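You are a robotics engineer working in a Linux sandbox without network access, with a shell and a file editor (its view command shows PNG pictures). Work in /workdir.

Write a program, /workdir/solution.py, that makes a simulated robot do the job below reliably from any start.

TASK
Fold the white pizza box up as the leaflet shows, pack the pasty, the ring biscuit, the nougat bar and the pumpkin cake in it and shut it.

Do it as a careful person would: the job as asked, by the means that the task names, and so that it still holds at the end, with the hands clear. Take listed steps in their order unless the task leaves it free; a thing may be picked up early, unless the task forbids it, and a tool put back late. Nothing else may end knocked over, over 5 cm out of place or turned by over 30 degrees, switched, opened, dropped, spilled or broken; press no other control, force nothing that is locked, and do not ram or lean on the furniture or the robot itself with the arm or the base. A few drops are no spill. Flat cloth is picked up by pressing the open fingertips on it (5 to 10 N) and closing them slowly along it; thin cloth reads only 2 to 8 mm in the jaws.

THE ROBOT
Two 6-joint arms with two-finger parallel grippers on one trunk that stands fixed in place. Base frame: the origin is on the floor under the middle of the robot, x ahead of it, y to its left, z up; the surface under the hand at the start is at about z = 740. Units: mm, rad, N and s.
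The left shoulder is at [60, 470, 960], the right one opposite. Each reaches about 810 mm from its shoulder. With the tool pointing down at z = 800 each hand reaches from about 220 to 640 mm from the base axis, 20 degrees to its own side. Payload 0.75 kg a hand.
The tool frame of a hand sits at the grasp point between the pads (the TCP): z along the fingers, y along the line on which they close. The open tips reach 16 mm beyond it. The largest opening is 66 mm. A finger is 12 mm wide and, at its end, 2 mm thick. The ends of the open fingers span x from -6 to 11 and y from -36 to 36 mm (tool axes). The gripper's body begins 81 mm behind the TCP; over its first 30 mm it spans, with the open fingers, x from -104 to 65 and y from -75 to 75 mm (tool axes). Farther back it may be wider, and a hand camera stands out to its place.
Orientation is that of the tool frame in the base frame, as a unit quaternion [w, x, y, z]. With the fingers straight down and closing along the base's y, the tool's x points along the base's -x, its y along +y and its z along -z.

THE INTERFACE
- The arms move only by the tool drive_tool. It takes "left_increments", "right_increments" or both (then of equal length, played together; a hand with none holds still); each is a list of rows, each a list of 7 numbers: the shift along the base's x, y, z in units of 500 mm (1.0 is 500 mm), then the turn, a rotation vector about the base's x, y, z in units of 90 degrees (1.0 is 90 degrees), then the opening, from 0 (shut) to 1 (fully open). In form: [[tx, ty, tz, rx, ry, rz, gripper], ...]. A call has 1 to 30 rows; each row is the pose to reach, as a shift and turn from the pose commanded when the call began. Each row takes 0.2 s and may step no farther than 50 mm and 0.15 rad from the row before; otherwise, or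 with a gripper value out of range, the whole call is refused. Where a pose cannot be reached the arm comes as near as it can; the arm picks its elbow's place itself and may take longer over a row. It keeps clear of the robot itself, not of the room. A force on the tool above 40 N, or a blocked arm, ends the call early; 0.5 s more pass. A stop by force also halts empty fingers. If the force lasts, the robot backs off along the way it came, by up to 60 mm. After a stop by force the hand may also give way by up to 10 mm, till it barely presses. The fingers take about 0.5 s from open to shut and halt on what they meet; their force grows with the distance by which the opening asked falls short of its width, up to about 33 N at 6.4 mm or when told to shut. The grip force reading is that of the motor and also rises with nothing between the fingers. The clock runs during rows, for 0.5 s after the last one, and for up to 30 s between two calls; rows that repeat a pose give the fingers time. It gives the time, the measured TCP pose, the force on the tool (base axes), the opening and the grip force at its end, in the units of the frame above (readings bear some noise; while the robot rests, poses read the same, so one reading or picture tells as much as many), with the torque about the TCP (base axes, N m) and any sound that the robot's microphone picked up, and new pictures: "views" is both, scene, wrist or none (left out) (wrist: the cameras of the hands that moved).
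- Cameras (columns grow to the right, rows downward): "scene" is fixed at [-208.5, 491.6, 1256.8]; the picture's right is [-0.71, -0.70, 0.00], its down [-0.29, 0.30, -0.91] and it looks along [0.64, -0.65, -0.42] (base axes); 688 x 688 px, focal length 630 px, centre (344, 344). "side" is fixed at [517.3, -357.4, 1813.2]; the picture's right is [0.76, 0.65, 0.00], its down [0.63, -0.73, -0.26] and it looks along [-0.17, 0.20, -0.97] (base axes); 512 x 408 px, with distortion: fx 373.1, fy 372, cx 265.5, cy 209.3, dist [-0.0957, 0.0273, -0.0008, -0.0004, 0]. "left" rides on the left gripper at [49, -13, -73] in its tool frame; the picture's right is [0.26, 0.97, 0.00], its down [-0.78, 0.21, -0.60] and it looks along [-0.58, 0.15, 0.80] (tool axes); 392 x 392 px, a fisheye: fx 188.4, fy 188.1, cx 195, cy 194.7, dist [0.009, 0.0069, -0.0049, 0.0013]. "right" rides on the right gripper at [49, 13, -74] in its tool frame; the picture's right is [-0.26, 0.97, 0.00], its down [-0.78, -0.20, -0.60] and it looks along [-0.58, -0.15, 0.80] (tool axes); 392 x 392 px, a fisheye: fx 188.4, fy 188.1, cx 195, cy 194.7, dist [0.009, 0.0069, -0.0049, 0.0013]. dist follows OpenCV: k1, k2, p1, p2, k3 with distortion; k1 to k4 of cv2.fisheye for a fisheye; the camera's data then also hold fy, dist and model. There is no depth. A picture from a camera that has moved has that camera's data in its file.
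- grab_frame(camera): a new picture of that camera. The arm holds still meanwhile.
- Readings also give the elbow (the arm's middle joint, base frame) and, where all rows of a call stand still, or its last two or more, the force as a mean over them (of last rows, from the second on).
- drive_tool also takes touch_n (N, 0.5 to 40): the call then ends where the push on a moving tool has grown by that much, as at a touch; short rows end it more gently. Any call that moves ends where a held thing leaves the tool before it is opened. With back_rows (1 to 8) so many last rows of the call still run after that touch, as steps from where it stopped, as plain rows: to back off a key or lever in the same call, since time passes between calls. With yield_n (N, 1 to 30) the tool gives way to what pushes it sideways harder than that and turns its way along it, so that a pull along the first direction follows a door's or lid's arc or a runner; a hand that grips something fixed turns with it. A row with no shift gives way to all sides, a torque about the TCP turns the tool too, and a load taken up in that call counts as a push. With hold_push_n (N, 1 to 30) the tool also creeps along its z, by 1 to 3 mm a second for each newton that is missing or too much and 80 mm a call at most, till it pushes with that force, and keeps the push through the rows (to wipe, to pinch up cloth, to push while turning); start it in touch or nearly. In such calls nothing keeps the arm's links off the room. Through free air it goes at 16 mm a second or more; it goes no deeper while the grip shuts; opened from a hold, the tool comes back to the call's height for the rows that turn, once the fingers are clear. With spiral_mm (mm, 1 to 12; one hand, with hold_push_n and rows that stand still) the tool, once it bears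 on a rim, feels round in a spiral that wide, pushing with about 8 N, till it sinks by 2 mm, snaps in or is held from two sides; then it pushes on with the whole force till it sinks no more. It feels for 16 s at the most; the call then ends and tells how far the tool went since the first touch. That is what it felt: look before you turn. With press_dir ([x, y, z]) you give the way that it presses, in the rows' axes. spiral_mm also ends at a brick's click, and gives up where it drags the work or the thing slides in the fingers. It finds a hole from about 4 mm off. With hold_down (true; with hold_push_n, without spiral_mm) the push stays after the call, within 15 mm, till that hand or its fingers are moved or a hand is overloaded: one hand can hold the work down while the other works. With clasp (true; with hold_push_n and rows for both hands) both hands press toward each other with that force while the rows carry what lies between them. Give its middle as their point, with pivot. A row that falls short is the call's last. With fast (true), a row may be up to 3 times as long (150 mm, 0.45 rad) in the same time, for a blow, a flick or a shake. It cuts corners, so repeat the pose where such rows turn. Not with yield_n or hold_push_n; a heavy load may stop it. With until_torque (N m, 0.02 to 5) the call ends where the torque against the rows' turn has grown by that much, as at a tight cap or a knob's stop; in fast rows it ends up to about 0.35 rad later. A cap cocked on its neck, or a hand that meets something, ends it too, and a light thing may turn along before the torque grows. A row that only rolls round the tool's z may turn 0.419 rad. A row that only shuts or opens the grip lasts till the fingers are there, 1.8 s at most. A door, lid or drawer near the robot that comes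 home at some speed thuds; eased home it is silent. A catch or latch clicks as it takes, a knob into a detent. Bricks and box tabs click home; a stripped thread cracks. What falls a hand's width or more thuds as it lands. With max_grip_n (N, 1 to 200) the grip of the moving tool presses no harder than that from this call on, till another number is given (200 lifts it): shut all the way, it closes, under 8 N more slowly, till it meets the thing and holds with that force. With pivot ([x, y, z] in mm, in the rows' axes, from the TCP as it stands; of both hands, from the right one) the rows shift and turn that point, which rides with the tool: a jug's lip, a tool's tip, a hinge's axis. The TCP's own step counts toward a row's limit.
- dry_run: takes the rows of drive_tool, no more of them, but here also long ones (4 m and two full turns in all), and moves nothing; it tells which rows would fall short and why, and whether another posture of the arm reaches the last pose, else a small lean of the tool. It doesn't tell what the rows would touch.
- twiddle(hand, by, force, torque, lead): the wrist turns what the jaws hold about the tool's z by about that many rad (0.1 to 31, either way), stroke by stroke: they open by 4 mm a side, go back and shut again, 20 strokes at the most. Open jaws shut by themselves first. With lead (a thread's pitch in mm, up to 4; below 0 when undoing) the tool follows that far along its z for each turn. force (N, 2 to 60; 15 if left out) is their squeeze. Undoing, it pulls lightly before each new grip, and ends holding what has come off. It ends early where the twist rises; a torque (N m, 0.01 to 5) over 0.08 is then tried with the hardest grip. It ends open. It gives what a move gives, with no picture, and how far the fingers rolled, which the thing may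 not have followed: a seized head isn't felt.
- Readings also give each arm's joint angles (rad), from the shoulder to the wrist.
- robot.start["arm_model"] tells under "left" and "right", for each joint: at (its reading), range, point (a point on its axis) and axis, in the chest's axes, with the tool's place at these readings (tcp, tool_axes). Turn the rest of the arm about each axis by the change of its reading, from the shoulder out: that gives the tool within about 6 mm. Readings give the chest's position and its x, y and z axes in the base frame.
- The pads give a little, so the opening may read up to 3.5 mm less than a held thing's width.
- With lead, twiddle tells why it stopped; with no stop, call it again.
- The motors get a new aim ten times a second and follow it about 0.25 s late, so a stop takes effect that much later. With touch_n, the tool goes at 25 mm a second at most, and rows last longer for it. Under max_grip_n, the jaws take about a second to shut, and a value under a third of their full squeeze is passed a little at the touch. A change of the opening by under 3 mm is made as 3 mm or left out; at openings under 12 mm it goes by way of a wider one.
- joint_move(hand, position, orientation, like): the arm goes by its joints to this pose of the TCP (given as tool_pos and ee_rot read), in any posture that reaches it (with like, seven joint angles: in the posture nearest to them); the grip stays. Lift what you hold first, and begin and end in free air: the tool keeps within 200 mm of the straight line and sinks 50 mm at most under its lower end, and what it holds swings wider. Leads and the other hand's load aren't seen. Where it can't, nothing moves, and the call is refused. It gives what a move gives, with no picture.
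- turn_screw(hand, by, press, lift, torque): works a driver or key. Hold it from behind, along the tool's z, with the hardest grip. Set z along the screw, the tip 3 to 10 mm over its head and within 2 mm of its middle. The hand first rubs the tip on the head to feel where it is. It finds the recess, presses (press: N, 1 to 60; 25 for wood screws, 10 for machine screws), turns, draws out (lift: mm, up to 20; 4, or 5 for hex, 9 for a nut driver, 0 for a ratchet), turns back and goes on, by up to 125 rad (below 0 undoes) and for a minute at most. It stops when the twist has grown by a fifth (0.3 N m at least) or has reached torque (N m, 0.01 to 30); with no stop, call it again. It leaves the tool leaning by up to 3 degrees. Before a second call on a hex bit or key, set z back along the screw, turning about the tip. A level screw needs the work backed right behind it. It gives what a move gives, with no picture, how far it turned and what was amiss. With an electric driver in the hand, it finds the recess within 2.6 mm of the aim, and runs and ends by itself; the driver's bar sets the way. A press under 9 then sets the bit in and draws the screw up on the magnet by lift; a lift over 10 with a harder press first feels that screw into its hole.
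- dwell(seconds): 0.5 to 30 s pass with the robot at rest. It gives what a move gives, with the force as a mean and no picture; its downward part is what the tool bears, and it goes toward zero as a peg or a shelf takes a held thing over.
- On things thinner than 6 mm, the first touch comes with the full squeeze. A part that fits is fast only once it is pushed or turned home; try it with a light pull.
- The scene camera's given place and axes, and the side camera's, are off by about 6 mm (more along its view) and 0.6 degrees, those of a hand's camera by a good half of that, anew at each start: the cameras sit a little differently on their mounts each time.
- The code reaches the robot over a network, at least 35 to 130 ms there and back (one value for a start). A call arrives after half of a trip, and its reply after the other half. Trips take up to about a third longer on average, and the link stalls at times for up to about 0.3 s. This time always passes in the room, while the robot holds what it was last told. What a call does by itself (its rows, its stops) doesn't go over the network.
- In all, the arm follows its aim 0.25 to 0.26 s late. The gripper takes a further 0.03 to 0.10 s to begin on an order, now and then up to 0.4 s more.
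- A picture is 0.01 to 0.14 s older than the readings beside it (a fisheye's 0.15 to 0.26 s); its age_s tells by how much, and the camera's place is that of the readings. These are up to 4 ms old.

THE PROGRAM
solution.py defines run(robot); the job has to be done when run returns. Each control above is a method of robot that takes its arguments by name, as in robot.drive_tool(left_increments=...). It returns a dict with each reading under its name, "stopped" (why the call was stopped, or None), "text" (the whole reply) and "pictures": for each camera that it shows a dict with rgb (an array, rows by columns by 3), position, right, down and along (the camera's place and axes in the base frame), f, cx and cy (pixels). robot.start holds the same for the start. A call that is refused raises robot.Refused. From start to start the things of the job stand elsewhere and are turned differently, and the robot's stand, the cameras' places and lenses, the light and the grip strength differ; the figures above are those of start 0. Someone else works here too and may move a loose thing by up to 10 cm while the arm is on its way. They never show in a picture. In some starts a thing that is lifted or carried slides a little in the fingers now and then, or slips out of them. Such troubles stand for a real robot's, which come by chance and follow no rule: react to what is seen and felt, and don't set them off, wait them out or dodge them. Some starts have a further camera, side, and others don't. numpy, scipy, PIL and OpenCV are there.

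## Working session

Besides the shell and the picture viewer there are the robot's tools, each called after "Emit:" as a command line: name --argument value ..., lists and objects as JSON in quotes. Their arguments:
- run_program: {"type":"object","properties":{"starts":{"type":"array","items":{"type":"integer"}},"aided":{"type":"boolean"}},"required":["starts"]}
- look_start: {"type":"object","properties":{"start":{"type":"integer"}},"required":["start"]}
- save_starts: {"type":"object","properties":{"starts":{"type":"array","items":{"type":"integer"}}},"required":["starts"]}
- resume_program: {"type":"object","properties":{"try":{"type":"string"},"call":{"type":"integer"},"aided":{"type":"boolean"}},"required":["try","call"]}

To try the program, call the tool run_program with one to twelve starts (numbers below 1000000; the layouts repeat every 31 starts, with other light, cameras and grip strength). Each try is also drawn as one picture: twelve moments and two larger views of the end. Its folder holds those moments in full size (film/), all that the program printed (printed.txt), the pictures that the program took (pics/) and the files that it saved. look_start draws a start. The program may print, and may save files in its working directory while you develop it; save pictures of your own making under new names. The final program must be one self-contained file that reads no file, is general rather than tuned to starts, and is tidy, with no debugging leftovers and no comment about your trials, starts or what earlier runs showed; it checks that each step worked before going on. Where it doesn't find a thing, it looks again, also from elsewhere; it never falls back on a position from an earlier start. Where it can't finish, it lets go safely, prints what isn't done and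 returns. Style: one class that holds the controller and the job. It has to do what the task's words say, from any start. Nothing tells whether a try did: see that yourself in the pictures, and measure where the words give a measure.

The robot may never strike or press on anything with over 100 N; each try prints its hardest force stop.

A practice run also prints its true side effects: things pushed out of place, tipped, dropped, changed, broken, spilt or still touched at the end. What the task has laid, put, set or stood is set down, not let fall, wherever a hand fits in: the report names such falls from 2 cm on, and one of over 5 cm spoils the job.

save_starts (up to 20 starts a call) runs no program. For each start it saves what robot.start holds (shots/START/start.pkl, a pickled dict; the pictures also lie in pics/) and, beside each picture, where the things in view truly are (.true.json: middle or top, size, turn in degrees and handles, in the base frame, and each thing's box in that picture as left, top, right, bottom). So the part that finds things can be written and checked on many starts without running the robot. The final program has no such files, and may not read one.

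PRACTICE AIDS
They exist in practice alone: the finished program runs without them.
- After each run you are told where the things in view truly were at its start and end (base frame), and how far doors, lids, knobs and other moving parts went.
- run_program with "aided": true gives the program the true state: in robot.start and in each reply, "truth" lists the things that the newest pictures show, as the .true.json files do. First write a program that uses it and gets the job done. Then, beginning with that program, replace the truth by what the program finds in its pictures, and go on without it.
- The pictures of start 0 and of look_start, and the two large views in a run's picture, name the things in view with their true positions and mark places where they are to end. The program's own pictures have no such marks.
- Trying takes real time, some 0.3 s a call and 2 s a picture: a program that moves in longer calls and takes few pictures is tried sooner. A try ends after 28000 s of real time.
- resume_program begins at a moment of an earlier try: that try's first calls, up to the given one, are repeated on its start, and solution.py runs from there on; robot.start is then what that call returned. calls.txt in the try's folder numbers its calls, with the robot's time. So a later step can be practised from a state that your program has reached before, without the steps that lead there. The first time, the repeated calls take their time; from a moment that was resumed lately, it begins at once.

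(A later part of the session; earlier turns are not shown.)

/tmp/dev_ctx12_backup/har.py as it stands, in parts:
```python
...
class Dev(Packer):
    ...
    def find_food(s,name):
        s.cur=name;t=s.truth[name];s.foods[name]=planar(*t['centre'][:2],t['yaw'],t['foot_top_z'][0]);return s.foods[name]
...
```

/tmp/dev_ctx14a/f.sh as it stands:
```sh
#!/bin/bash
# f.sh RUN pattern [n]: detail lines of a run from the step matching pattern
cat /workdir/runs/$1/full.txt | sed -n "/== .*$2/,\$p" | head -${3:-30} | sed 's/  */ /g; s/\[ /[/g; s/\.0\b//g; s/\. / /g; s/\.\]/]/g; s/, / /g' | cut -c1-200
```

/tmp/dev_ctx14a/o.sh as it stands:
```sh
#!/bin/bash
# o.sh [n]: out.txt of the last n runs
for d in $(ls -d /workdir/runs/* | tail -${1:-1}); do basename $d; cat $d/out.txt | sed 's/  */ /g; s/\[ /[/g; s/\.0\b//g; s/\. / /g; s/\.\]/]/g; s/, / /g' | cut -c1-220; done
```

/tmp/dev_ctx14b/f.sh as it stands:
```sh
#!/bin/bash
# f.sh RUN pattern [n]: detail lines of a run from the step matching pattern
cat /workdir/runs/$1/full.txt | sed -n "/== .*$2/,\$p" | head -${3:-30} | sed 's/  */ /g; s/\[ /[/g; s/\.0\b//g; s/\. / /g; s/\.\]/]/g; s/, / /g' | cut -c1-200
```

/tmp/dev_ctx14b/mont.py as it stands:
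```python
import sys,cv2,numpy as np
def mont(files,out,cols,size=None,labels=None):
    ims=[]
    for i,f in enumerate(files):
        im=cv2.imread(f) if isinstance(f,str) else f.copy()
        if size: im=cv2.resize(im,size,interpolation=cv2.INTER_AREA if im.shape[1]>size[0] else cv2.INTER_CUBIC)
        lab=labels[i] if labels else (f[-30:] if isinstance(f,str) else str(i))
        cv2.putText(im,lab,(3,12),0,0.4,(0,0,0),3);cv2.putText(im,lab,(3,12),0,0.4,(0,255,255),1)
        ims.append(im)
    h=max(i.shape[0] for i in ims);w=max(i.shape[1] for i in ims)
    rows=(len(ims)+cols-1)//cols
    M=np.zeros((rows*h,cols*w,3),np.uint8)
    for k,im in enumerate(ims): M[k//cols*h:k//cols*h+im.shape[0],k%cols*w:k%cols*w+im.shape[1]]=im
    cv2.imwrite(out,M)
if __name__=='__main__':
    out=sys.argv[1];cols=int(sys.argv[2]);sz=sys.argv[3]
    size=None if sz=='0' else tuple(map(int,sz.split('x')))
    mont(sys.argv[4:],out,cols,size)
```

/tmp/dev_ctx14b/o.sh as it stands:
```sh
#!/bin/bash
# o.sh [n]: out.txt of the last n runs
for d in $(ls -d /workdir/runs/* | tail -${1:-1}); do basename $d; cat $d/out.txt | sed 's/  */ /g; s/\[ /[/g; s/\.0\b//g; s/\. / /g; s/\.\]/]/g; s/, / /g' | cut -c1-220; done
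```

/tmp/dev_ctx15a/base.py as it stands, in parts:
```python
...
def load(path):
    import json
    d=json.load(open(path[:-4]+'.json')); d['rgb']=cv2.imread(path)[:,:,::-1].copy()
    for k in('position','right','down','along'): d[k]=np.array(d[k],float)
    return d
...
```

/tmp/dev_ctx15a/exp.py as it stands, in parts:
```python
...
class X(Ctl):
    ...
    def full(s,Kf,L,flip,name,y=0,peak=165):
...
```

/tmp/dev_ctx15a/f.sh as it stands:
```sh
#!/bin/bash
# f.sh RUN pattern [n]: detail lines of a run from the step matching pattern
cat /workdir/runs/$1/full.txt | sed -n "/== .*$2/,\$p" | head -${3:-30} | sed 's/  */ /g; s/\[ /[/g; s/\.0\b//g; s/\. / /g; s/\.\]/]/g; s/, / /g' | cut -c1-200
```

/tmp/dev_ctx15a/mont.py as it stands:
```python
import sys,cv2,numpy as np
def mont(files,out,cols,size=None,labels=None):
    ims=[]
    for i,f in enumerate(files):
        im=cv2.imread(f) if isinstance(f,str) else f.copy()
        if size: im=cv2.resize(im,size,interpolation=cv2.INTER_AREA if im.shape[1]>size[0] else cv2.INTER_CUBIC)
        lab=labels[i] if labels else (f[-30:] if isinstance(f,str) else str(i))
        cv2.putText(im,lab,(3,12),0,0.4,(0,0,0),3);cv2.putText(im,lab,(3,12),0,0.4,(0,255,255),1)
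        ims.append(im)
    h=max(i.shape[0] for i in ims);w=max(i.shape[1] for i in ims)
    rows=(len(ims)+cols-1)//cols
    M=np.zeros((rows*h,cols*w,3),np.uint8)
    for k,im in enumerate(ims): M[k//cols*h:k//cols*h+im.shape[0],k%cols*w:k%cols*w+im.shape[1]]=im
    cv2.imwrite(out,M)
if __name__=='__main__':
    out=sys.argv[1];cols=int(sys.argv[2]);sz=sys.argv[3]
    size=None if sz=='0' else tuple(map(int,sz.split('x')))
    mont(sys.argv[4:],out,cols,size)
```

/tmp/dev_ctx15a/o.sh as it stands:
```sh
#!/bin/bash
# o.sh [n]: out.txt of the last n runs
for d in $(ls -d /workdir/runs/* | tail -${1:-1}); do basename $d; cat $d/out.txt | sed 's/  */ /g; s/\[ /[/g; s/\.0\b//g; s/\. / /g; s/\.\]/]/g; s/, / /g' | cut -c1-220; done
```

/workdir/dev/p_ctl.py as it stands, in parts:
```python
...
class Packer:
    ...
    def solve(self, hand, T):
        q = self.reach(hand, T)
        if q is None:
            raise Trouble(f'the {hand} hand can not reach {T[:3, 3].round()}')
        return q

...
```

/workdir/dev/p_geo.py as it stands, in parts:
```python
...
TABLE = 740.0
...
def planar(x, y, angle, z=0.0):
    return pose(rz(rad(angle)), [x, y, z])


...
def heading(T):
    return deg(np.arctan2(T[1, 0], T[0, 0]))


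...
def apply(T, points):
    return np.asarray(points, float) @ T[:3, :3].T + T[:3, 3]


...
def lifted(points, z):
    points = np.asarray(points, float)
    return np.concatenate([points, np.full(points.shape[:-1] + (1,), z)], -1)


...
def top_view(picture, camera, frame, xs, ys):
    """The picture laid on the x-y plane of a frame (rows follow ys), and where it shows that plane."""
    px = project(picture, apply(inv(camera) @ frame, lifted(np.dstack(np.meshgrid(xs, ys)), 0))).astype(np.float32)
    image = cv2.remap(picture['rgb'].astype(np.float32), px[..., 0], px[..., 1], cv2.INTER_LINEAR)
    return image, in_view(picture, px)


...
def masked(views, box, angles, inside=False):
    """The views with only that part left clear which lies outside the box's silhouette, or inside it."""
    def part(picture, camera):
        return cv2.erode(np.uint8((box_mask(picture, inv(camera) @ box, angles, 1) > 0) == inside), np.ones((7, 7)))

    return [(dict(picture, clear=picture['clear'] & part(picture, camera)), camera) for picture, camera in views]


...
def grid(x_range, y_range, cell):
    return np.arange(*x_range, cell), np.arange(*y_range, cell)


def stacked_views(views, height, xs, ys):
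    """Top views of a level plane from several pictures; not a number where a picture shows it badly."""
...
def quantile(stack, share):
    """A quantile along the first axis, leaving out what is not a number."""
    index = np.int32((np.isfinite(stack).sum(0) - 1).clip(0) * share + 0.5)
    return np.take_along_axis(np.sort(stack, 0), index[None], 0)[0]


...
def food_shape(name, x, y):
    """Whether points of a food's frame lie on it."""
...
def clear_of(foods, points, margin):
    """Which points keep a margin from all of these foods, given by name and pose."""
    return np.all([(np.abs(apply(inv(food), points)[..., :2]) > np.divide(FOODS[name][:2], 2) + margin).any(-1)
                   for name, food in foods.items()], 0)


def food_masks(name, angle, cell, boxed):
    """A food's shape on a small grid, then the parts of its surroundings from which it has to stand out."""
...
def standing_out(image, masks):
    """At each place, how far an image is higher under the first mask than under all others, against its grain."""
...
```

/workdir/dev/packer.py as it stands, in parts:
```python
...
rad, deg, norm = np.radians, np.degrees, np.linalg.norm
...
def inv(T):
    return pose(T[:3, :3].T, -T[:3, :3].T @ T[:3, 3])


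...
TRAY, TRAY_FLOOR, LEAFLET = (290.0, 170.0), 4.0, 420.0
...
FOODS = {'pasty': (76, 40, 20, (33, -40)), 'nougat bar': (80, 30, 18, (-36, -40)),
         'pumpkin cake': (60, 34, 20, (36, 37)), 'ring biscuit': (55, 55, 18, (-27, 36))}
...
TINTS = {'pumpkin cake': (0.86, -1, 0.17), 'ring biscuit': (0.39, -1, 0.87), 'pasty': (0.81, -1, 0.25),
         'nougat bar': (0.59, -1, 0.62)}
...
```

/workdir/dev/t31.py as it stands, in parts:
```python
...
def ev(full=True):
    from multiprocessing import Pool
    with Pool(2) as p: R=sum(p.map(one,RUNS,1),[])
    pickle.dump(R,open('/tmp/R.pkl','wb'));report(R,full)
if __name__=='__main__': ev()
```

```bash
cd /workdir; cp dev/solution_v2.txt solution.py; sh dev/o.sh 3; sh dev/f.sh 104_start1020 "packing the pasty" 60
```

```text
104_start1016
gauge [-3.9 2.3] 0.2
edge 196 [604 -142] -13 [420 210]
# cal 56 t179
move [372 -107] -35 [440 -88] -35 None
move [431 -85] -36 [440 -100] -36 None
again 85 there is no room to work at the box
again 103 there is no room to work at the box
again 121 there is no room to work at the box
again 139 there is no room to work at the box
TROUBLE 141 there is no room to work at the box ['attempt' 'fold' 'make_room']
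104_start1017
gauge [11.7 2.7] 0.8
edge 212 [624 -134] 13 [524 254]
# cal 54 t169
loc 127 [3 2.4 -0.3] 0.73 Rs80>74
# FolRigSidUp 142 t379 Ls0 Rs86 Lf0 Rf-8 Lb0 Rb-8
move [434 -102] -6 [400 -196] 5 right side
# FolLefSidUp 214 t541 Ls84 Rs83 Lf-0 Rf-8 Lb-0 Rb-8
# FolLefFroEarIn 238 t595 Ls75 Rs83 Lf86 Rf-8 Lb-0 Rb-8
# FolLefBacEarIn 259 t646 Ls71 Rs83 Lf86 Rf-8 Lb88 Rb-8
# FolRigFroEarIn 288 t714 Ls71 Rs74 Lf86 Rf90 Lb88 Rb-8
# FolRigBacEarIn 317 t780 Ls71 Rs77 Lf86 Rf90 Lb88 Rb85
move [379 -203] 5 [400 -244] -10 left side
# PryTopOfFroWalUp 361 t871 F-0 A34 B1
# CreTopOfFroWal 392 t942 F0 A85 B2
# StaRigSidUpr 404 t971 Ls84 Rs87 Lf86 Rf89 Lb88 Rb85
# StaLefSidUpr 419 t1002 Ls85 Rs86 Lf86 Rf89 Lb88 Rb85
# FolFroWalUp 499 t1198 Ls84 Rs86 Lf86 Rf90 F47 A78 B1
move [393 -267] -8 [400 -196] 0 right side
TEXT 553 heard: click click
# RolInnWalOve 556 t1312 Ls90 Rs91 Lf90 Rf90 F90 A86 B93
# PreLefBacEarIn 579 t1364 Ls90 Rs91 Lf90 Rf90 Lb101 Rb84
# PreRigBacEarIn 600 t1411 Ls90 Rs91 Lf90 Rf90 Lb100 Rb96
move [395 -198] -1 [430 -244] 25 front wall
loc 632 [0.3 -0.7 -0.2] 0.93 Lw10>4
# FolLefLidWinIn 670 t1571 K-0 L0 Lw96 Rw0 P0
# FolRigLidWinIn 732 t1704 K-0 L0 Lw96 Rw94 P0
# FolLidFlaIn 778 t1801 K-0 L0 Lw96 Rw94 P60
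move [419 -243] 23 [400 -196] 5 front wall
# RaiBacWal 825 t1899 K28 L-2 Lw96 Rw90 P60
loc 838 [-2 3.7 -0.1] 0.77
move [398 -190] 5 [330 -88] 10 front wall
loc 849 [1.1 3.6 -1.1] 0.65
# BriBoxWitRea 849 t1955 K27 L-2 Lw96 Rw90 P60
# PacPumCak 866 t1988 K27 L-2 Lw96 Rw90 P60
# PacNouBar 883 t2017 K27 L-2 Lw96 Rw90 P60
# PacRinBis 898 t2046 K27 L-2 Lw96 Rw90 P60
# PacPas 914 t2079 K27 L-2 Lw96 Rw90 P60
# PutTraBac 914 t2079 K27 L-2 Lw96 Rw90 P60
loc 963 [-0.1 1.1 0.3] 0.92 P88>56 L91>92
# ShuLid 963 t2185 K88 L91 Lw96 Rw90 P88
104_start1020
gauge [-2.9 -1.9] -0.4
edge 248 [672 -242] -1 [492 186]
# cal 55 t171
# FolRigSidUp 134 t362 Ls0 Rs86 Lf0 Rf-5 Lb0 Rb-5
move [404 -224] 25 [400 -196] 5 right side
# FolLefSidUp 214 t546 Ls86 Rs83 Lf-6 Rf-5 Lb-6 Rb-5
# FolLefFroEarIn 241 t614 Ls75 Rs83 Lf87 Rf-5 Lb-6 Rb-5
# FolLefBacEarIn 263 t666 Ls74 Rs83 Lf87 Rf-5 Lb89 Rb-5
# FolRigFroEarIn 284 t718 Ls74 Rs74 Lf87 Rf74 Lb89 Rb-5
# FolRigBacEarIn 306 t770 Ls74 Rs76 Lf87 Rf74 Lb89 Rb84
# PryTopOfFroWalUp 339 t834 F-0 A34 B1
# CreTopOfFroWal 379 t924 F0 A86 B2
# StaRigSidUpr 392 t953 Ls74 Rs86 Lf87 Rf74 Lb89 Rb84
move [422 -218] 20 [400 -196] 5 right side
# StaLefSidUpr 418 t1007 Ls86 Rs84 Lf87 Rf74 Lb88 Rb84
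# FolFroWalUp 496 t1202 Ls86 Rs78 Lf87 Rf76 F46 A74 B0
TEXT 541 heard: click click
# RolInnWalOve 544 t1291 Ls90 Rs89 Lf90 Rf90 F90 A86 B93
# PreLefBacEarIn 564 t1335 Ls90 Rs89 Lf90 Rf90 Lb100 Rb83
# PreRigBacEarIn 584 t1381 Ls90 Rs89 Lf90 Rf90 Lb99 Rb91
move [390 -221] 6 [440 -136] -15 right side
move [422 -136] -18 [400 -256] 25 right side
# FolLefLidWinIn 677 t1594 K-0 L0 Lw95 Rw1 P0
# FolRigLidWinIn 735 t1720 K-0 L0 Lw95 Rw94 P0
# FolLidFlaIn 777 t1811 K-0 L0 Lw95 Rw94 P59
move [396 -244] 26 [400 -196] 5 front wall
# RaiBacWal 825 t1913 K26 L-2 Lw95 Rw90 P55
spot 833 past 150 1 [-10.2 6.4] 33
move [400 -193] 6 [340 -76] 10 front wall
# BriBoxWitRea 849 t1970 K26 L-2 Lw95 Rw90 P55
# PacPumCak 865 t2002 K26 L-2 Lw95 Rw90 P55
spot 881 noug 0 0.8 [32.8 0.4] 0
spot 886 noug 0 1 [-0.9 1.1] -4
# PacNouBar 886 t2045 K26 L-2 Lw95 Rw90 P55
# PacRinBis 905 t2080 K26 L-2 Lw95 Rw90 P55
spot 908 past 28 1 [-6.6 6 ] 49
spot 910 past 28 1 [-7.5 5.6] 47
kept False tip [382.4 -111.6 826.8] lean 26 g 65.5 0.1 [588 143 754] -116 1 inbox [281.1 168.2 14 ]
spot 923 past 0 0.3 [296.5 -50.3] 18
spot 931 past 150 0.9 [-12.9 3 ] 44
spot 940 past 350 1.3 [382.2 -230.3] 12
again 940 the pasty can not be reached
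loc 948 [-1.2 0.5 -0.2] 0.75 P55>41 K26>24 L-2>-2
spot 962 past 150 1 [-13.3 1.7] 44
spot 965 past 28 0.9 [-8.4 5.2] 48
spot 977 past 150 0.9 [-14.2 1.2] 44
spot 986 past 350 1 [-163.8 -245.2] 32
spot 990 past 28 0.8 [-177.3 -260.8] 6
spot 996 past 150 0.9 [-13.3 1.7] 44
spot 1004 past 350 1.2 [239.8 -316.2] 70
again 1004 the pasty can not be reached
loc 1011 [-1 0.6 -0.2] 0.77 P55>42 K26>25 L-2>-4
spot 1019 past 150 0.9 [-12.4 2.1] 44
spot 1028 past 350 1.3 [381.8 -231.2] 10
again 1028 the pasty can not be reached
loc 1036 [-0.9 0.9 -0.1] 0.76 P55>39 K26>26 L-2>-4
spot 1044 past 150 0.9 [-12.4 2.1] 44
spot 1047 past 28 1 [-7 4.8] 46
kept False tip [379.4 -111 824 ] lean 26 g 65.8 0 [595 145 754] -113 1 inbox [288.5 169.1 14 ]
spot 1063 past 0 0.3 [328.4 -113.7] 31
spot 1071 past 150 0.9 [-13.9 -1.2] 47
spot 1080 past 350 1.3 [374.4 -256.1] 9
again 1080 the pasty can not be reached
TROUBLE 1082 the pasty can not be reached ['attempt' 'pack' 'approach']
== packing the pasty
spot 908 past 28 1 [-6.6 6 ] 49
spot 910 past 28 1 [-7.5 5.6] 47
pasty gripped tip [591.8 131.6 757.8] lean 27 g 34.5 2.2 [592 140 752] -116 2 inbox [284.5 164.5 12 ]
check 917 left 73 0.89
kept False tip [382.4 -111.6 826.8] lean 26 g 65.5 0.1 [588 143 754] -116 1 inbox [281.1 168.2 14 ]
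loc 923 [-1.8 1.2 -0.1] 0.75
spot 923 past 0 0.3 [296.5 -50.3] 18
spot 931 past 150 0.9 [-12.9 3 ] 44
spot 940 past 350 1.3 [382.2 -230.3] 12
again 940 the pasty can not be reached
loc 948 [-1.2 0.5 -0.2] 0.75 P55>41 K26>24 L-2>-2
spot 962 past 150 1 [-13.3 1.7] 44
spot 965 past 28 0.9 [-8.4 5.2] 48
spot 977 past 150 0.9 [-14.2 1.2] 44
spot 986 past 350 1 [-163.8 -245.2] 32
spot 990 past 28 0.8 [-177.3 -260.8] 6
spot 996 past 150 0.9 [-13.3 1.7] 44
spot 1004 past 350 1.2 [239.8 -316.2] 70
again 1004 the pasty can not be reached
loc 1011 [-1 0.6 -0.2] 0.77 P55>42 K26>25 L-2>-4
spot 1019 past 150 0.9 [-12.4 2.1] 44
spot 1028 past 350 1.3 [381.8 -231.2] 10
again 1028 the pasty can not be reached
loc 1036 [-0.9 0.9 -0.1] 0.76 P55>39 K26>26 L-2>-4
spot 1044 past 150 0.9 [-12.4 2.1] 44
spot 1047 past 28 1 [-7 4.8] 46
pasty gripped tip [598.1 140.2 756.1] lean 27 g 39.8 3.7 [598 143 752] -115 2 inbox [291 166.6 12 ]
check 1057 left 71 0.87
kept False tip [379.4 -111 824 ] lean 26 g 65.8 0 [595 145 754] -113 1 inbox [288.5 169.1 14 ]
loc 1063 [-0.7 0.9 -0 ] 0.73
spot 1063 past 0 0.3 [328.4 -113.7] 31
spot 1071 past 150 0.9 [-13.9 -1.2] 47
spot 1080 past 350 1.3 [374.4 -256.1] 9
again 1080 the pasty can not be reached
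TROUBLE 1082 the pasty can not be reached ['attempt' 'pack' 'approach']
```

```bash
cd /workdir/dev; cat > t48.py <<'EOF'
from har import *
from mont import mont
L=pickle.load(open('/workdir/runs/104_start1020/log.pkl','rb'))
E=[e for e in L if e['n'] in (829,831,833,908,910,927,929,931)]
print([(e['n'],e['name']) for e in E])
mont([e['p']['rgb'][...,::-1].copy() for e in E[:6]],'m1.png',3,labels=[str(e['n']) for e in E])
ims=[]
for e in E:
    xs,ys=grid((500,660),(60,220),0.8)
    im,seen=top_view(e['p'],e['cam'],planar(0,0,0,TABLE+14),xs,ys)
    ims.append(np.uint8(im[...,::-1]).copy())
mont(ims,'m2.png',4)
EOF
python t48.py; grep -n "TINTS\|CLEARLY\|^FOODS" -A3 p_geo.py | head -30; python mont.py m3.png 2 0 m1.png >/dev/null; python - <<'EOF'
import cv2,numpy as np
a=cv2.imread('/workdir/dev/m1.png');b=cv2.imread('/workdir/dev/m2.png')
M=np.zeros((a.shape[0]+b.shape[0],max(a.shape[1],b.shape[1]),3),np.uint8);M[:a.shape[0],:a.shape[1]]=a;M[a.shape[0]:,:b.shape[1]]=b;cv2.imwrite('/workdir/dev/m3.png',M)
EOF
```

```text
[(833, 'left'), (908, 'left'), (910, 'left'), (931, 'left')]
237:FOODS = {'pasty': (76, 40, 20, (33, -40)), 'nougat bar': (80, 30, 18, (-36, -40)),
238-         'pumpkin cake': (60, 34, 20, (36, 37)), 'ring biscuit': (55, 55, 18, (-27, 36))}
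239-# Weights of red, green and blue that set each food off from the tray; the most telling ones come first.
240:TINTS = {'pumpkin cake': (0.86, -1, 0.17), 'ring biscuit': (0.39, -1, 0.87), 'pasty': (0.81, -1, 0.25),
241-         'nougat bar': (0.59, -1, 0.62)}
242-SOFT_GRIP = 3.5
243:CLEARLY = 0.9                                         # how well a food has to stand out to count as seen
244-HOME = (400, -200, 3)                                 # where the box stands best for both arms
245-
246-
--
819:    weights = TINTS[name] if not boxed else (0.4, 0, -0.4) if length > width else (0.1, 0.1, 0.1)
820-    for cell in (3.0, 1.0):
821-        xs, ys = grid(*(middle[:2, None] + np.array([-1, 1]) * (reach + 56)), cell)
822-        tint = quantile(stacked_views(views, TABLE + TRAY_FLOOR + height / 2, xs, ys) @ weights, 0.5)
```

View /workdir/dev/m3.png

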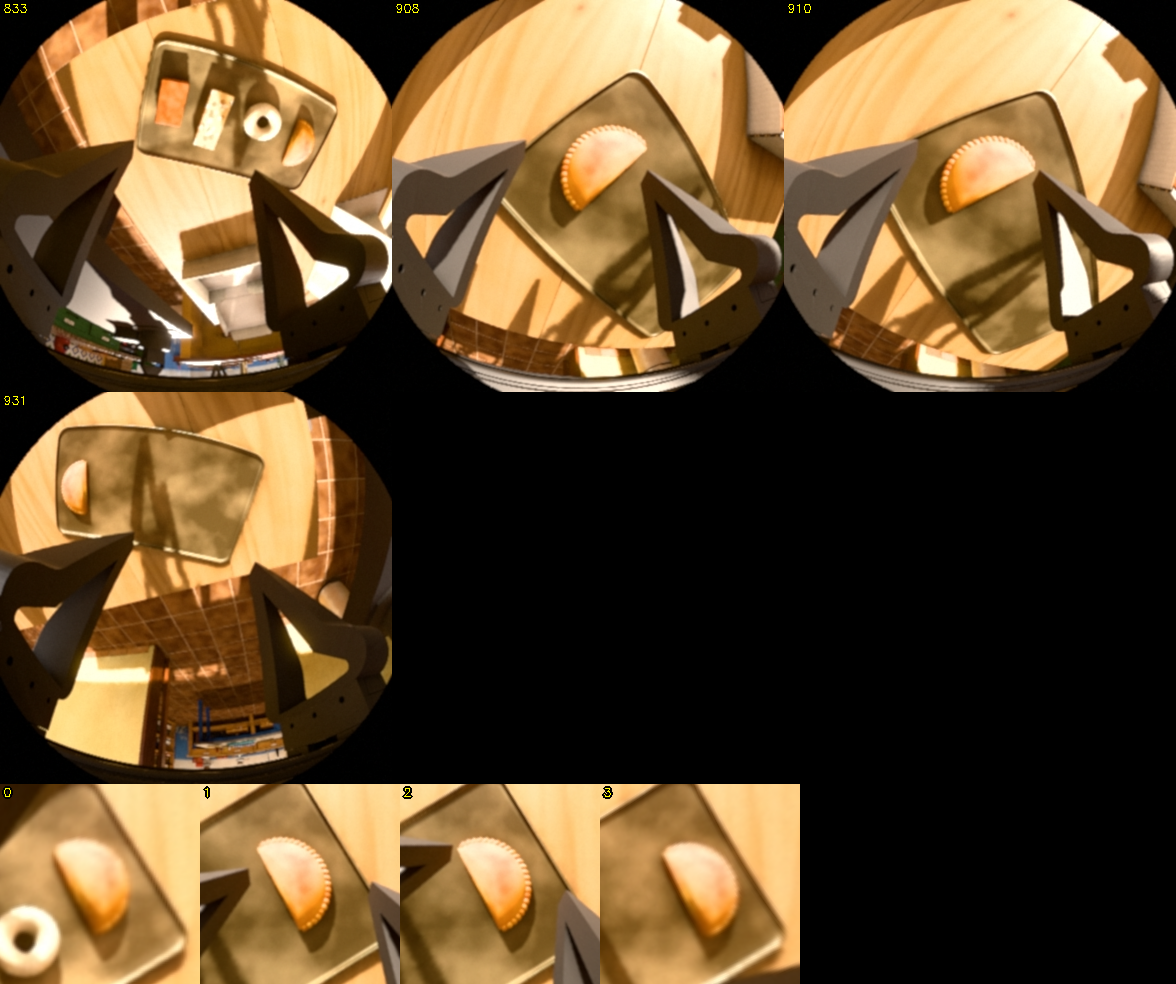

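```bash
cd /workdir/dev; grep -l foods.pkl t*.py; for f in $(grep -l foods.pkl t*.py); do echo "--- $f"; cat $f; done | head -120; ls -la foods.pkl; nproc; ls /workdir/runs | wc -l; du -sh /workdir/runs; df -h /workdir | tail -1
```

```text
-rw-r--r-- 1 agent agent 103913 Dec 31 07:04 foods.pkl
2
201
12G	/workdir/runs
/dev/vda        252G   17G   65G  21% /
```

```bash
cd /workdir/dev; grep -l "find_food\|spot" t*.py; for f in $(grep -l "find_food" t*.py | tail -2); do echo "--- $f"; cat $f; done | head -70; grep -l "^spot" /workdir/runs/*/full.txt | awk -F/ '{print $4}' | tr '\n' ' '
```

```text
t14.py
t24.py
t28.py
--- t24.py
import os
os.environ['OMP_NUM_THREADS']=os.environ['OPENBLAS_NUM_THREADS']='1'
from vis import *
cv2.setNumThreads(1)
def groups(run):
    L=pickle.load(open(f'/workdir/runs/{run}/log.pkl','rb'))
    E=[e for e in L if e['name']=='left' and e['n']>100]
    hi=[e for e in E if abs(e['tool']['left'][2,3]-960)<8]
    return [hi[i:i+3] for i in range(0,len(hi),3)],[e for e in E if e['tool']['left'][2,3]<900]
def err(n,T,t):
    d=inv(planar(*t['centre'][:2],t['yaw']))@T;a=heading(d)
    return f"({d[0,3]:.0f},{d[1,3]:.0f},{(a+90)%180-90 if n!='ring biscuit' else 0:.0f}{'f' if abs(a)>90 and n=='pasty' else ''})"
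def one(run):
    G,low=groups(run);out=[]
    for g in G:
        V=[(e['p'],e['cam']) for e in g];tr=g[-1]['truth'];mid=np.array(tr['baking sheet']['centre'],float);s=''
        tk=[]
        for n in TINTS:
            t0=time.time();sc,T=find_food(n,V,mid,230,tk);t0=time.time()-t0
            sc2,_=find_food(n,V,mid,230,tk+[planar(*tr[n]['centre'][:2],0)]);tk.append(T)
            s+=f" {n[:4]} {sc:.1f}/{sc2:.1f}{err(n,T,tr[n])}"
        out.append(run+s+f' {t0:.1f}s')
    s=''
    for e in low:
        tr=e['truth'];tcp=e['tool']['left'][:3,3]
        n=min(FOODS,key=lambda n:norm(tr[n]['centre'][:2]-tcp[:2]))
        if tr[n]['centre'][2]<760 and norm(tr[n]['centre'][:2]-e['box'][:2,3])>120:
            sc,T=find_food(n,[(e['p'],e['cam'])],np.array(tr[n]['centre'],float)+[4,-3,0],25,[]);s+=f" {n[:4]} {sc:.1f}{err(n,T,tr[n])}"
    L=pickle.load(open(f'/workdir/runs/{run}/log.pkl','rb'));b=''
    ins=lambda e:all(n in e['truth'] and norm(e['truth'][n]['centre'][:2]-e.get('tbox',e['box'])[:2,3])<100 for n in FOODS)
    g=[e for e in L if 'focus' in e and ins(e)][:2];h=[e for e in L if 'focus' in e and not ins(e) and e['angles'].get('back wall',0)>9][-2:]
    tk=[]
    for n in TINTS:
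        if g: sc,T=find_food(n,[(e['p'],e['cam']) for e in g],g[0]['tbox'][:3,3],70,tk,True);tk.append(T);b+=f" {n[:4]} {sc:.1f}{err(n,T,g[0]['truth'][n])}"
        b+=f" [{find_food(n,[(e['p'],e['cam']) for e in h],h[0]['tbox'][:3,3],70,[],True)[0]:.1f}]"
    return '\n'.join(out+['   close'+s,'   boxed'+b])
if __name__=='__main__':
    from multiprocessing import Pool
    for s in Pool(2).map(one,'093_start1 093_start11 093_start17 094_start1 094_start5 094_start7 094_start8 094_start30'.split()): print(s)
--- t28.py
from t24 import *
import t23,packer
def sets():
    out=[]
    for f in sorted(glob.glob('/workdir/runs/09[0-4]_*')):
        run=f.split('/')[-1];L=pickle.load(open(f+'/log.pkl','rb'))
        hi=[e for e in L if e['name']=='left' and abs(e['tool']['left'][2,3]-960)<14 and e['tool']['left'][2,2]<-.995 and e['tool']['left'][1,3]>100]
        k=run.split('_')[1]
        if len(hi)>=3 and k not in [o[0] for o in out]: out.append((k,[(e['p'],e['cam']) for e in hi[-3:]],hi[-1]['truth']))
    return out
def ev(a):
    k,V,tr=a;mid=np.array(tr['baking sheet']['centre'],float);tk=[];s=k
    for n in ORDER:
        sc,T=find_food(n,V,mid,165,tk);sc2,_=find_food(n,V,mid,165,tk+[planar(*tr[n]['centre'][:2],0)]);tk.append(T)
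        s+=f" {n[:4]} {sc:.1f}/{sc2:.1f}"+('!' if norm(T[:2,3]-tr[n]['centre'][:2])>16 else '')
    return s
ORDER=list(TINTS)
if __name__=='__main__':
    from multiprocessing import Pool
    S=sets();pickle.dump(S,open('/tmp/S.pkl','wb'))
    for s in Pool(2).map(ev,S): print(s)
097_start310 097_start312 097_start313 097_start319 097_start320 097_start334 098_start353 098_start355 098_start356 098_start357 098_start359 098_start360 098_start361 098_start362 098_start364 099_start345 099_start347 099_start357 099_start361 099_start366 099_start377 099_start379 099_start380 099_start398 099_start399 099_start400 099_start401 104_start1017 104_start1020 
```

```bash
cd /workdir/dev; cat > t49.py <<'EOF'
"""collect food views"""
from har import *
import glob,re
out=[]
for f in sorted(glob.glob('/workdir/runs/*/full.txt')):
    sp=[l.split() for l in open(f) if l.startswith('spot')]
    if not sp: continue
    d=f[:-9];run=d.split('/')[-1]
    try: L=pickle.load(open(d+'/log.pkl','rb'));S=pickle.load(open(d+'/states.pkl','rb'))
    except Exception as e: print(run,e);continue
    st=list(S.values())[-1];G=st.get('G',np.eye(4))
    if not isinstance(G,np.ndarray): G=np.eye(4)
    cache={}
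    for w in sp:
        n,reach=int(w[1]),int(w[3]);name=[k for k in FOODS if k[:4]==w[2]][0]
        E=[e for e in L if e['n']<=n]
        k={28:1,150:3,350:7,0:1 if E[-1]['name']=='left' else 2}[reach];E=E[-k:]
        if (n,reach) not in cache:
            cache[n,reach]=masked([({a:b for a,b in e['p'].items()},e['cam']) for e in E],E[-1]['box'],E[-1]['angles'],reach==0)
        tr={k:G@planar(*t['centre'][:2],t['yaw'],TABLE) for k,t in E[-1]['truth'].items() if k in FOODS or k=='baking sheet'}
        out.append(dict(run=run,n=n,name=name,reach=reach,views=cache[n,reach],truth=tr,box=E[-1]['box'],old=float(w[4])))
pickle.dump(out,open('/tmp/foodset.pkl','wb'))
import collections;print(collections.Counter(o['reach'] for o in out))
EOF
time python t49.py; ls -la /tmp/foodset.pkl
```

```text
Counter({150: 184, 28: 131, 0: 117, 350: 12})
-rw-r--r-- 1 agent agent 326553438 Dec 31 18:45 /tmp/foodset.pkl
real	0m5.090s
user	0m2.048s
sys	0m2.447s
```

```bash
cd /workdir/dev; cat > t50.py <<'EOF'
import os
os.environ['OMP_NUM_THREADS']=os.environ['OPENBLAS_NUM_THREADS']='1'
from har import *
import sys
cv2.setNumThreads(1)
D=pickle.load(open('/tmp/foodset.pkl','rb'))
def telling(image,xs,ys,name,food):
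    at=apply(inv(food),lifted(np.dstack(np.meshgrid(xs,ys)),0))
    inside=np.uint8(food_shape(name,at[...,0],at[...,1]))
    k=2*int(8/(xs[1]-xs[0]))+1
    around=cv2.dilate(inside,cv2.getStructuringElement(cv2.MORPH_ELLIPSE,(k,k)))-inside
    ok=np.isfinite(image[...,0])
    a,b=image[ok&(inside>0)],image[ok&(around>0)]
    if min(len(a),len(b))<5: return None
    w=np.linalg.solve(np.cov(a.T)+np.cov(b.T)+REG*np.eye(3),a.mean(0)-b.mean(0))
    return w/norm(w)*SCALE
REG,SCALE=100,1.0
def new(name,views,middle,reach,taken,boxed=False):
    length,width,height,_=FOODS[name]
    every=np.arange(0,{'ring biscuit':1,'pasty':360}.get(name,180),10)
    weights=TINTS[name] if not boxed else (0.4,0,-0.4) if length>width else (0.1,0.1,0.1)
    sc=[];turns=every
    for cell,nxt in ((3.,16),(2.,8),(2.,4),(1.,0)):
        xs,ys=grid(*(middle[:2,None]+np.array([-1,1])*(reach+56)),cell)
        stack=stacked_views(views,TABLE+TRAY_FLOOR+height/2,xs,ys)
        if sc:
            w=telling(quantile(stack,.5),xs,ys,name,food)
            if w is not None: weights=w
        tint=quantile(stack@weights,.5)
        points=np.dstack(np.meshgrid(xs,ys))
        allowed=(norm(points-middle[:2],axis=2)<=reach)&clear_of(taken,lifted(points,0),10)
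        scores=np.array([standing_out(tint,food_masks(name,turn,cell,boxed))*allowed for turn in turns])
        best=np.unravel_index(np.argmax(scores),scores.shape)
        middle,reach,turn=points[best[1:]],nxt,turns[best[0]]
        food=planar(*middle,turn,TABLE);sc.append(scores[best])
        if nxt==4: turns=turn+np.arange(-8,9,2)*(length>width)
    return sc,food
def err(name,food,t):
    d=inv(t)@food
    return [d[0,3],d[1,3],((heading(d)+90)%180-90)*(name!='ring biscuit')]
def one(i):
    o=D[i];name,tr,V=o['name'],o['truth'],o['views'];names=list(TINTS)
    boxed=o['reach']==0
    inb={k:norm(tr[k][:2,3]-o['box'][:2,3])<100 for k in FOODS}
    if o['reach']==150: mid,reach,tk=tr['baking sheet'][:3,3],150,{k:tr[k] for k in names[:names.index(name)] if not inb[k]}
    elif o['reach']==28: mid,reach,tk=tr[name][:3,3]+[4,-3,0],28,{k:tr[k] for k in names if k!=name and not inb[k]}
    elif o['reach']==350: mid,reach,tk=(tr['baking sheet']+o['box'])[:3,3]/2,350,{k:tr[k] for k in names if k!=name and not inb[k]}
    else: mid,reach,tk=o['box'][:3,3],85,{k:tr[k] for k in names if k!=name and inb[k]}
    r=dict(run=o['run'],n=o['n'],name=name,reach=o['reach'],there=inb[name]==boxed)
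    s,f=find_food(name,V,mid,reach,tk,boxed);r['old']=(s,err(name,f,tr[name]))
    s,f=new(name,V,mid,reach,tk,boxed);r['new']=(s,err(name,f,tr[name]))
    if o['reach']!=28:
        tk={k:tr[k] for k in names if inb[k]==boxed}
        if tk:
            r['oldneg']=find_food(name,V,mid,reach,tk,boxed)[0];r['newneg']=new(name,V,mid,reach,tk,boxed)[0]
    return r
if __name__=='__main__':
    from multiprocessing import Pool
    R=Pool(2).map(one,range(len(D)));pickle.dump(R,open('/tmp/R.pkl','wb'))
EOF
cat > t51.py <<'EOF'
import pickle,numpy as np
np.set_printoptions(precision=1,suppress=True,linewidth=200)
R=pickle.load(open('/tmp/R.pkl','rb'))
for reach in (150,28,0,350):
  for name in ('pumpkin cake','ring biscuit','pasty','nougat bar'):
    X=[r for r in R if r['reach']==reach and r['name']==name and r['there']]
    if not X: continue
    for k in('old','new'):
        e=np.array([r[k][1] for r in X]);s=np.array([np.atleast_1d(r[k][0])[-1] for r in X]);ng=np.array([np.atleast_1d(r[k+'neg'])[-1] for r in X if k+'neg' in r] or [0])
        d=np.hypot(*(e[:,:2]).T)
        print(reach,name[:4],k,len(X),'score',np.percentile(s,[0,10,50]),'neg',np.percentile(ng,[50,90,100]),'d',np.percentile(d,[50,90,100]),'a',np.percentile(abs(e[:,2]),[50,90,100]),'bad',((d>9)|(abs(e[:,2])>12)).sum())
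EOF
time python t50.py; python t51.py
```

```text
150 pump old 59 score [1.2 1.5 2.3] neg [0.5 0.8 1. ] d [2.2 5.9 7.3] a [0.8 1.9 3. ] bad 0
150 pump new 59 score [1.4 1.8 2.5] neg [0.8 1.1 1.3] d [3.  5.9 8.2] a [1.  3.  3.1] bad 0
150 ring old 36 score [1.7 2.2 2.5] neg [0.3 0.4 0.7] d [1.2 3.  3.7] a [0. 0. 0.] bad 0
150 ring new 36 score [2.3 2.5 3.7] neg [0.4 0.6 0.9] d [1.1 2.7 3.2] a [0. 0. 0.] bad 0
150 past old 49 score [0.8 0.9 1.6] neg [0.5 0.7 1. ] d [ 2.5 12.4 14.3] a [ 4.2 44.4 56.4] bad 11
150 past new 49 score [1.2 1.4 2.3] neg [0.9 1.1 1.4] d [3.1 6.6 9.1] a [ 4. 10. 18.] bad 4
150 noug old 40 score [1.2 1.4 1.7] neg [0.5 0.9 1.1] d [1.4 3.1 6.9] a [0.7 1.5 2. ] bad 0
150 noug new 40 score [1.6 1.9 2.8] neg [0.9 1.4 1.5] d [1.8 3.  7.2] a [0.7 1.5 2.2] bad 0
28 pump old 28 score [2.2 2.3 2.6] neg [0. 0. 0.] d [1.2 3.2 3.6] a [0.7 1.2 1.2] bad 0
28 pump new 28 score [2.1 2.5 2.8] neg [0. 0. 0.] d [2.  3.  4.2] a [0.7 1.2 1.2] bad 0
28 ring old 29 score [1.3 1.8 2.1] neg [0. 0. 0.] d [1.  2.4 5. ] a [0. 0. 0.] bad 0
28 ring new 29 score [1.9 2.  2.7] neg [0. 0. 0.] d [1.  3.  4.2] a [0. 0. 0.] bad 0
28 past old 42 score [0.  1.  1.9] neg [0. 0. 0.] d [  2.5   8.9 204.4] a [ 1.1 45.3 71.6] bad 7
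28 past new 42 score [0.  1.4 2.4] neg [0. 0. 0.] d [  2.9   7.9 395.3] a [ 1.9  9.4 71.6] bad 6
28 noug old 32 score [0.8 1.1 1.6] neg [0. 0. 0.] d [ 1.4  4.9 10. ] a [0.6 1.7 2. ] bad 1
28 noug new 32 score [1.1 1.3 2.3] neg [0. 0. 0.] d [1.7 5.1 9.1] a [0.4 1.2 2.2] bad 1
0 pump old 28 score [2.4 2.8 3.3] neg [0.2 0.3 0.9] d [1.3 2.3 2.9] a [0.6 1.1 1.2] bad 0
0 pump new 28 score [3.2 3.6 3.8] neg [0.5 0.9 1.4] d [1.3 2.3 3. ] a [0.6 1.1 1.2] bad 0
0 ring old 29 score [2.3 2.5 2.9] neg [1.1 1.4 1.8] d [1.3 2.3 2.8] a [0. 0. 0.] bad 0
0 ring new 29 score [2.  2.2 3.1] neg [0.7 1.3 2. ] d [1.  1.9 2.4] a [0. 0. 0.] bad 0
0 past old 28 score [1.5 2.2 2.7] neg [0.2 0.3 0.5] d [2.2 2.8 4.1] a [0.8 1.9 4. ] bad 0
0 past new 28 score [1.8 2.6 3.2] neg [0.5 0.9 1.2] d [1.8 2.9 3.8] a [0.8 1.8 1.9] bad 0
0 noug old 30 score [0.8 1.1 1.7] neg [0.4 0.4 0.8] d [ 1.3  2.5 32.8] a [0.5 1.3 3.6] bad 2
0 noug new 30 score [0.9 1.8 2.4] neg [0.6 0.7 1.1] d [ 1.2  2.  27.7] a [0.5 1.2 2.4] bad 1
350 pump old 6 score [1.4 1.4 1.6] neg [0.8 0.9 1.1] d [6.3 6.9 6.9] a [1. 4. 5.] bad 0
350 pump new 6 score [2.  2.  2.2] neg [1.2 1.4 1.5] d [6.7 7.3 7.8] a [1. 2. 3.] bad 0
350 past old 6 score [1.  1.1 1.3] neg [1.1 1.3 1.3] d [357.  450.2 452.9] a [13.4 51.  74.4] bad 5
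350 past new 6 score [1.  1.1 1.5] neg [1.3 1.6 1.6] d [355.9 450.2 452.9] a [12.4 45.  74.4] bad 5
real	5m33.946s
user	10m9.059s
sys	0m1.046s
```

```bash
cd /workdir/dev; python - <<'EOF'
import pickle,numpy as np
np.set_printoptions(precision=1,suppress=True,linewidth=200)
R=pickle.load(open('/tmp/R.pkl','rb'))
for i,r in enumerate(R):
    e=np.array(r['new'][1]);o=np.array(r['old'][1])
    if r['there'] and r['reach']!=350 and (np.hypot(*e[:2])>8 or abs(e[2])>9 or r['old'][0]<1.05 or r['new'][0][-1]<1.3): print(i,r['run'],r['n'],r['name'][:4],r['reach'],round(r['old'][0],1),o,np.array(r['new'][0]),e,np.array(r.get('newneg',0)))
EOF
```

```text
2 097_start310 815 past 150 1.5 [-2.1  0.8  7. ] [1.3 1.6 1.6 1.6] [-5.3  3.5 15. ] [0.3 0.5 0.5 0.5]
18 097_start312 812 past 150 1.5 [-0.7  5.   4. ] [1.2 2.2 2.3 2.5] [-1.1  7.9  4. ] [0.9 1.3 1.3 1.4]
34 097_start313 880 past 150 1.3 [-6.1  3.5 22. ] [1.2 1.5 1.5 1.6] [-4.7  3.9 18. ] [0.6 0.8 0.8 0.8]
193 098_start361 979 past 28 1.5 [-3.7  1.7  1.2] [1.3 1.6 1.7 1.8] [-9.8  1.9  3.2] 0
197 098_start361 1012 noug 28 0.8 [-8.  -0.5  0.2] [0.7 1.  1.  1.2] [-7.1 -0.5  0.2] 0
199 098_start361 1021 noug 28 0.9 [-6.1 -0.6  0.2] [0.7 1.  1.  1.1] [-7.1 -0.5  0.2] 0
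201 098_start361 1030 noug 28 1.1 [-10.   -0.3   0.2] [0.8 1.  1.  1.2] [-9.  -0.4  0.2] 0
202 098_start361 1032 noug 28 1.1 [-4.1 -0.7  0.2] [0.9 1.  1.  1.3] [-5.1 -0.7  0.2] 0
236 099_start345 788 past 150 1.1 [-4.9  3.8 13.9] [1.  1.3 1.6 1.9] [  7.2   1.2 -10.1] [0.4 0.6 0.6 0.6]
252 099_start347 848 past 150 1.5 [-1.1 -0.8  3. ] [1.4 1.7 1.7 1.7] [-5.5  2.9 15. ] [0.7 0.8 0.8 0.8]
282 099_start361 794 past 28 1.2 [  7.3  -4.5 -48.8] [1.1 1.3 1.3 1.4] [  6.9  -6.4 -54.8] 0
283 099_start361 796 past 28 1.2 [ 2.  -0.4  1.2] [1.1 1.  1.  1.1] [ 2.  -0.4  3.2] 0
302 099_start366 853 past 28 1.9 [ 5.4 33.8  4.2] [1.5 2.5 2.5 2.7] [ 5.4 33.8  4.2] 0
308 099_start377 762 past 150 1.4 [-0.  1. -6.] [1.2 1.9 2.  2.2] [  4.    1.3 -10. ] [0.4 1.1 1.3 1.4]
323 099_start379 755 pump 150 1.6 [ 1.  -7.2 -1.1] [1.5 1.9 1.9 2.1] [ 0.9 -8.2 -3.1] [0.4 0.5 0.6 0.6]
416 104_start1020 833 past 150 1.0 [-10.6   6.2  33.4] [1.  1.1 1.5 2.2] [ 4.7  2.8 -6.6] [0.6 0.6 0.7 0.7]
421 104_start1020 881 noug 0 0.8 [32.8  0.4  0.4] [0.8 0.9 0.9 0.9] [27.7  0.2 -1.6] [0.8 1.1 1.  1.1]
422 104_start1020 886 noug 0 1.0 [-0.6  0.9 -3.6] [0.9 2.2 2.2 2.2] [-0.8 -0.   2.4] [0.5 0.7 0.8 0.8]
425 104_start1020 908 past 28 1.0 [-7.2  5.3 45.4] [1.  1.1 1.1 1.4] [-1.9  5.8  9.4] 0
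426 104_start1020 910 past 28 1.0 [-7.2  5.3 45.4] [1.  1.1 1.2 1.4] [-1.9  5.8  9.4] 0
428 104_start1020 931 past 150 0.9 [-13.2   2.7  44.4] [0.9 1.  1.2 1.4] [-0.2  3.6  8.4] [0.5 1.  1.  1.1]
430 104_start1020 962 past 150 0.8 [-8.7  2.7 28.4] [0.8 1.3 2.1 2.4] [  9.1   0.4 -11.6] [0.5 1.  1.  1.1]
431 104_start1020 965 past 28 0.9 [-8.   4.9 48.4] [0.9 1.  1.  1. ] [-5.4  4.  42.4] 0
432 104_start1020 977 past 150 0.8 [-9.2  3.6 56.4] [0.8 0.8 1.1 1.2] [-0.7 -2.2 -9.6] [0.5 1.  1.  1.1]
434 104_start1020 990 past 28 0.0 [195.2 -60.5 -71.6] [0. 0. 0. 0.] [ 376.2 -121.5  -71.6] 0
435 104_start1020 996 past 150 0.9 [-13.7   1.4  44.4] [0.9 1.  1.1 1.4] [ 1.5  0.  -5.6] [0.6 1.  1.  1. ]
437 104_start1020 1019 past 150 0.9 [-12.8   1.8  44.4] [0.9 1.  1.1 1.3] [ 1.5  0.  -3.6] [0.5 1.  1.  1. ]
439 104_start1020 1044 past 150 0.9 [-12.8   1.8  44.4] [0.9 1.1 1.2 1.3] [ 0.2  0.5 -3.6] [0.5 0.9 0.9 1. ]
440 104_start1020 1047 past 28 1.0 [-6.7  4.5 44.4] [1. 1. 1. 1.] [-4.9  3.1 38.4] 0
442 104_start1020 1071 past 150 0.9 [-14.3  -1.5  47.4] [0.9 1.  1.2 1.6] [ 2.   1.2 -2.6] [0.5 1.  1.  1. ]
```

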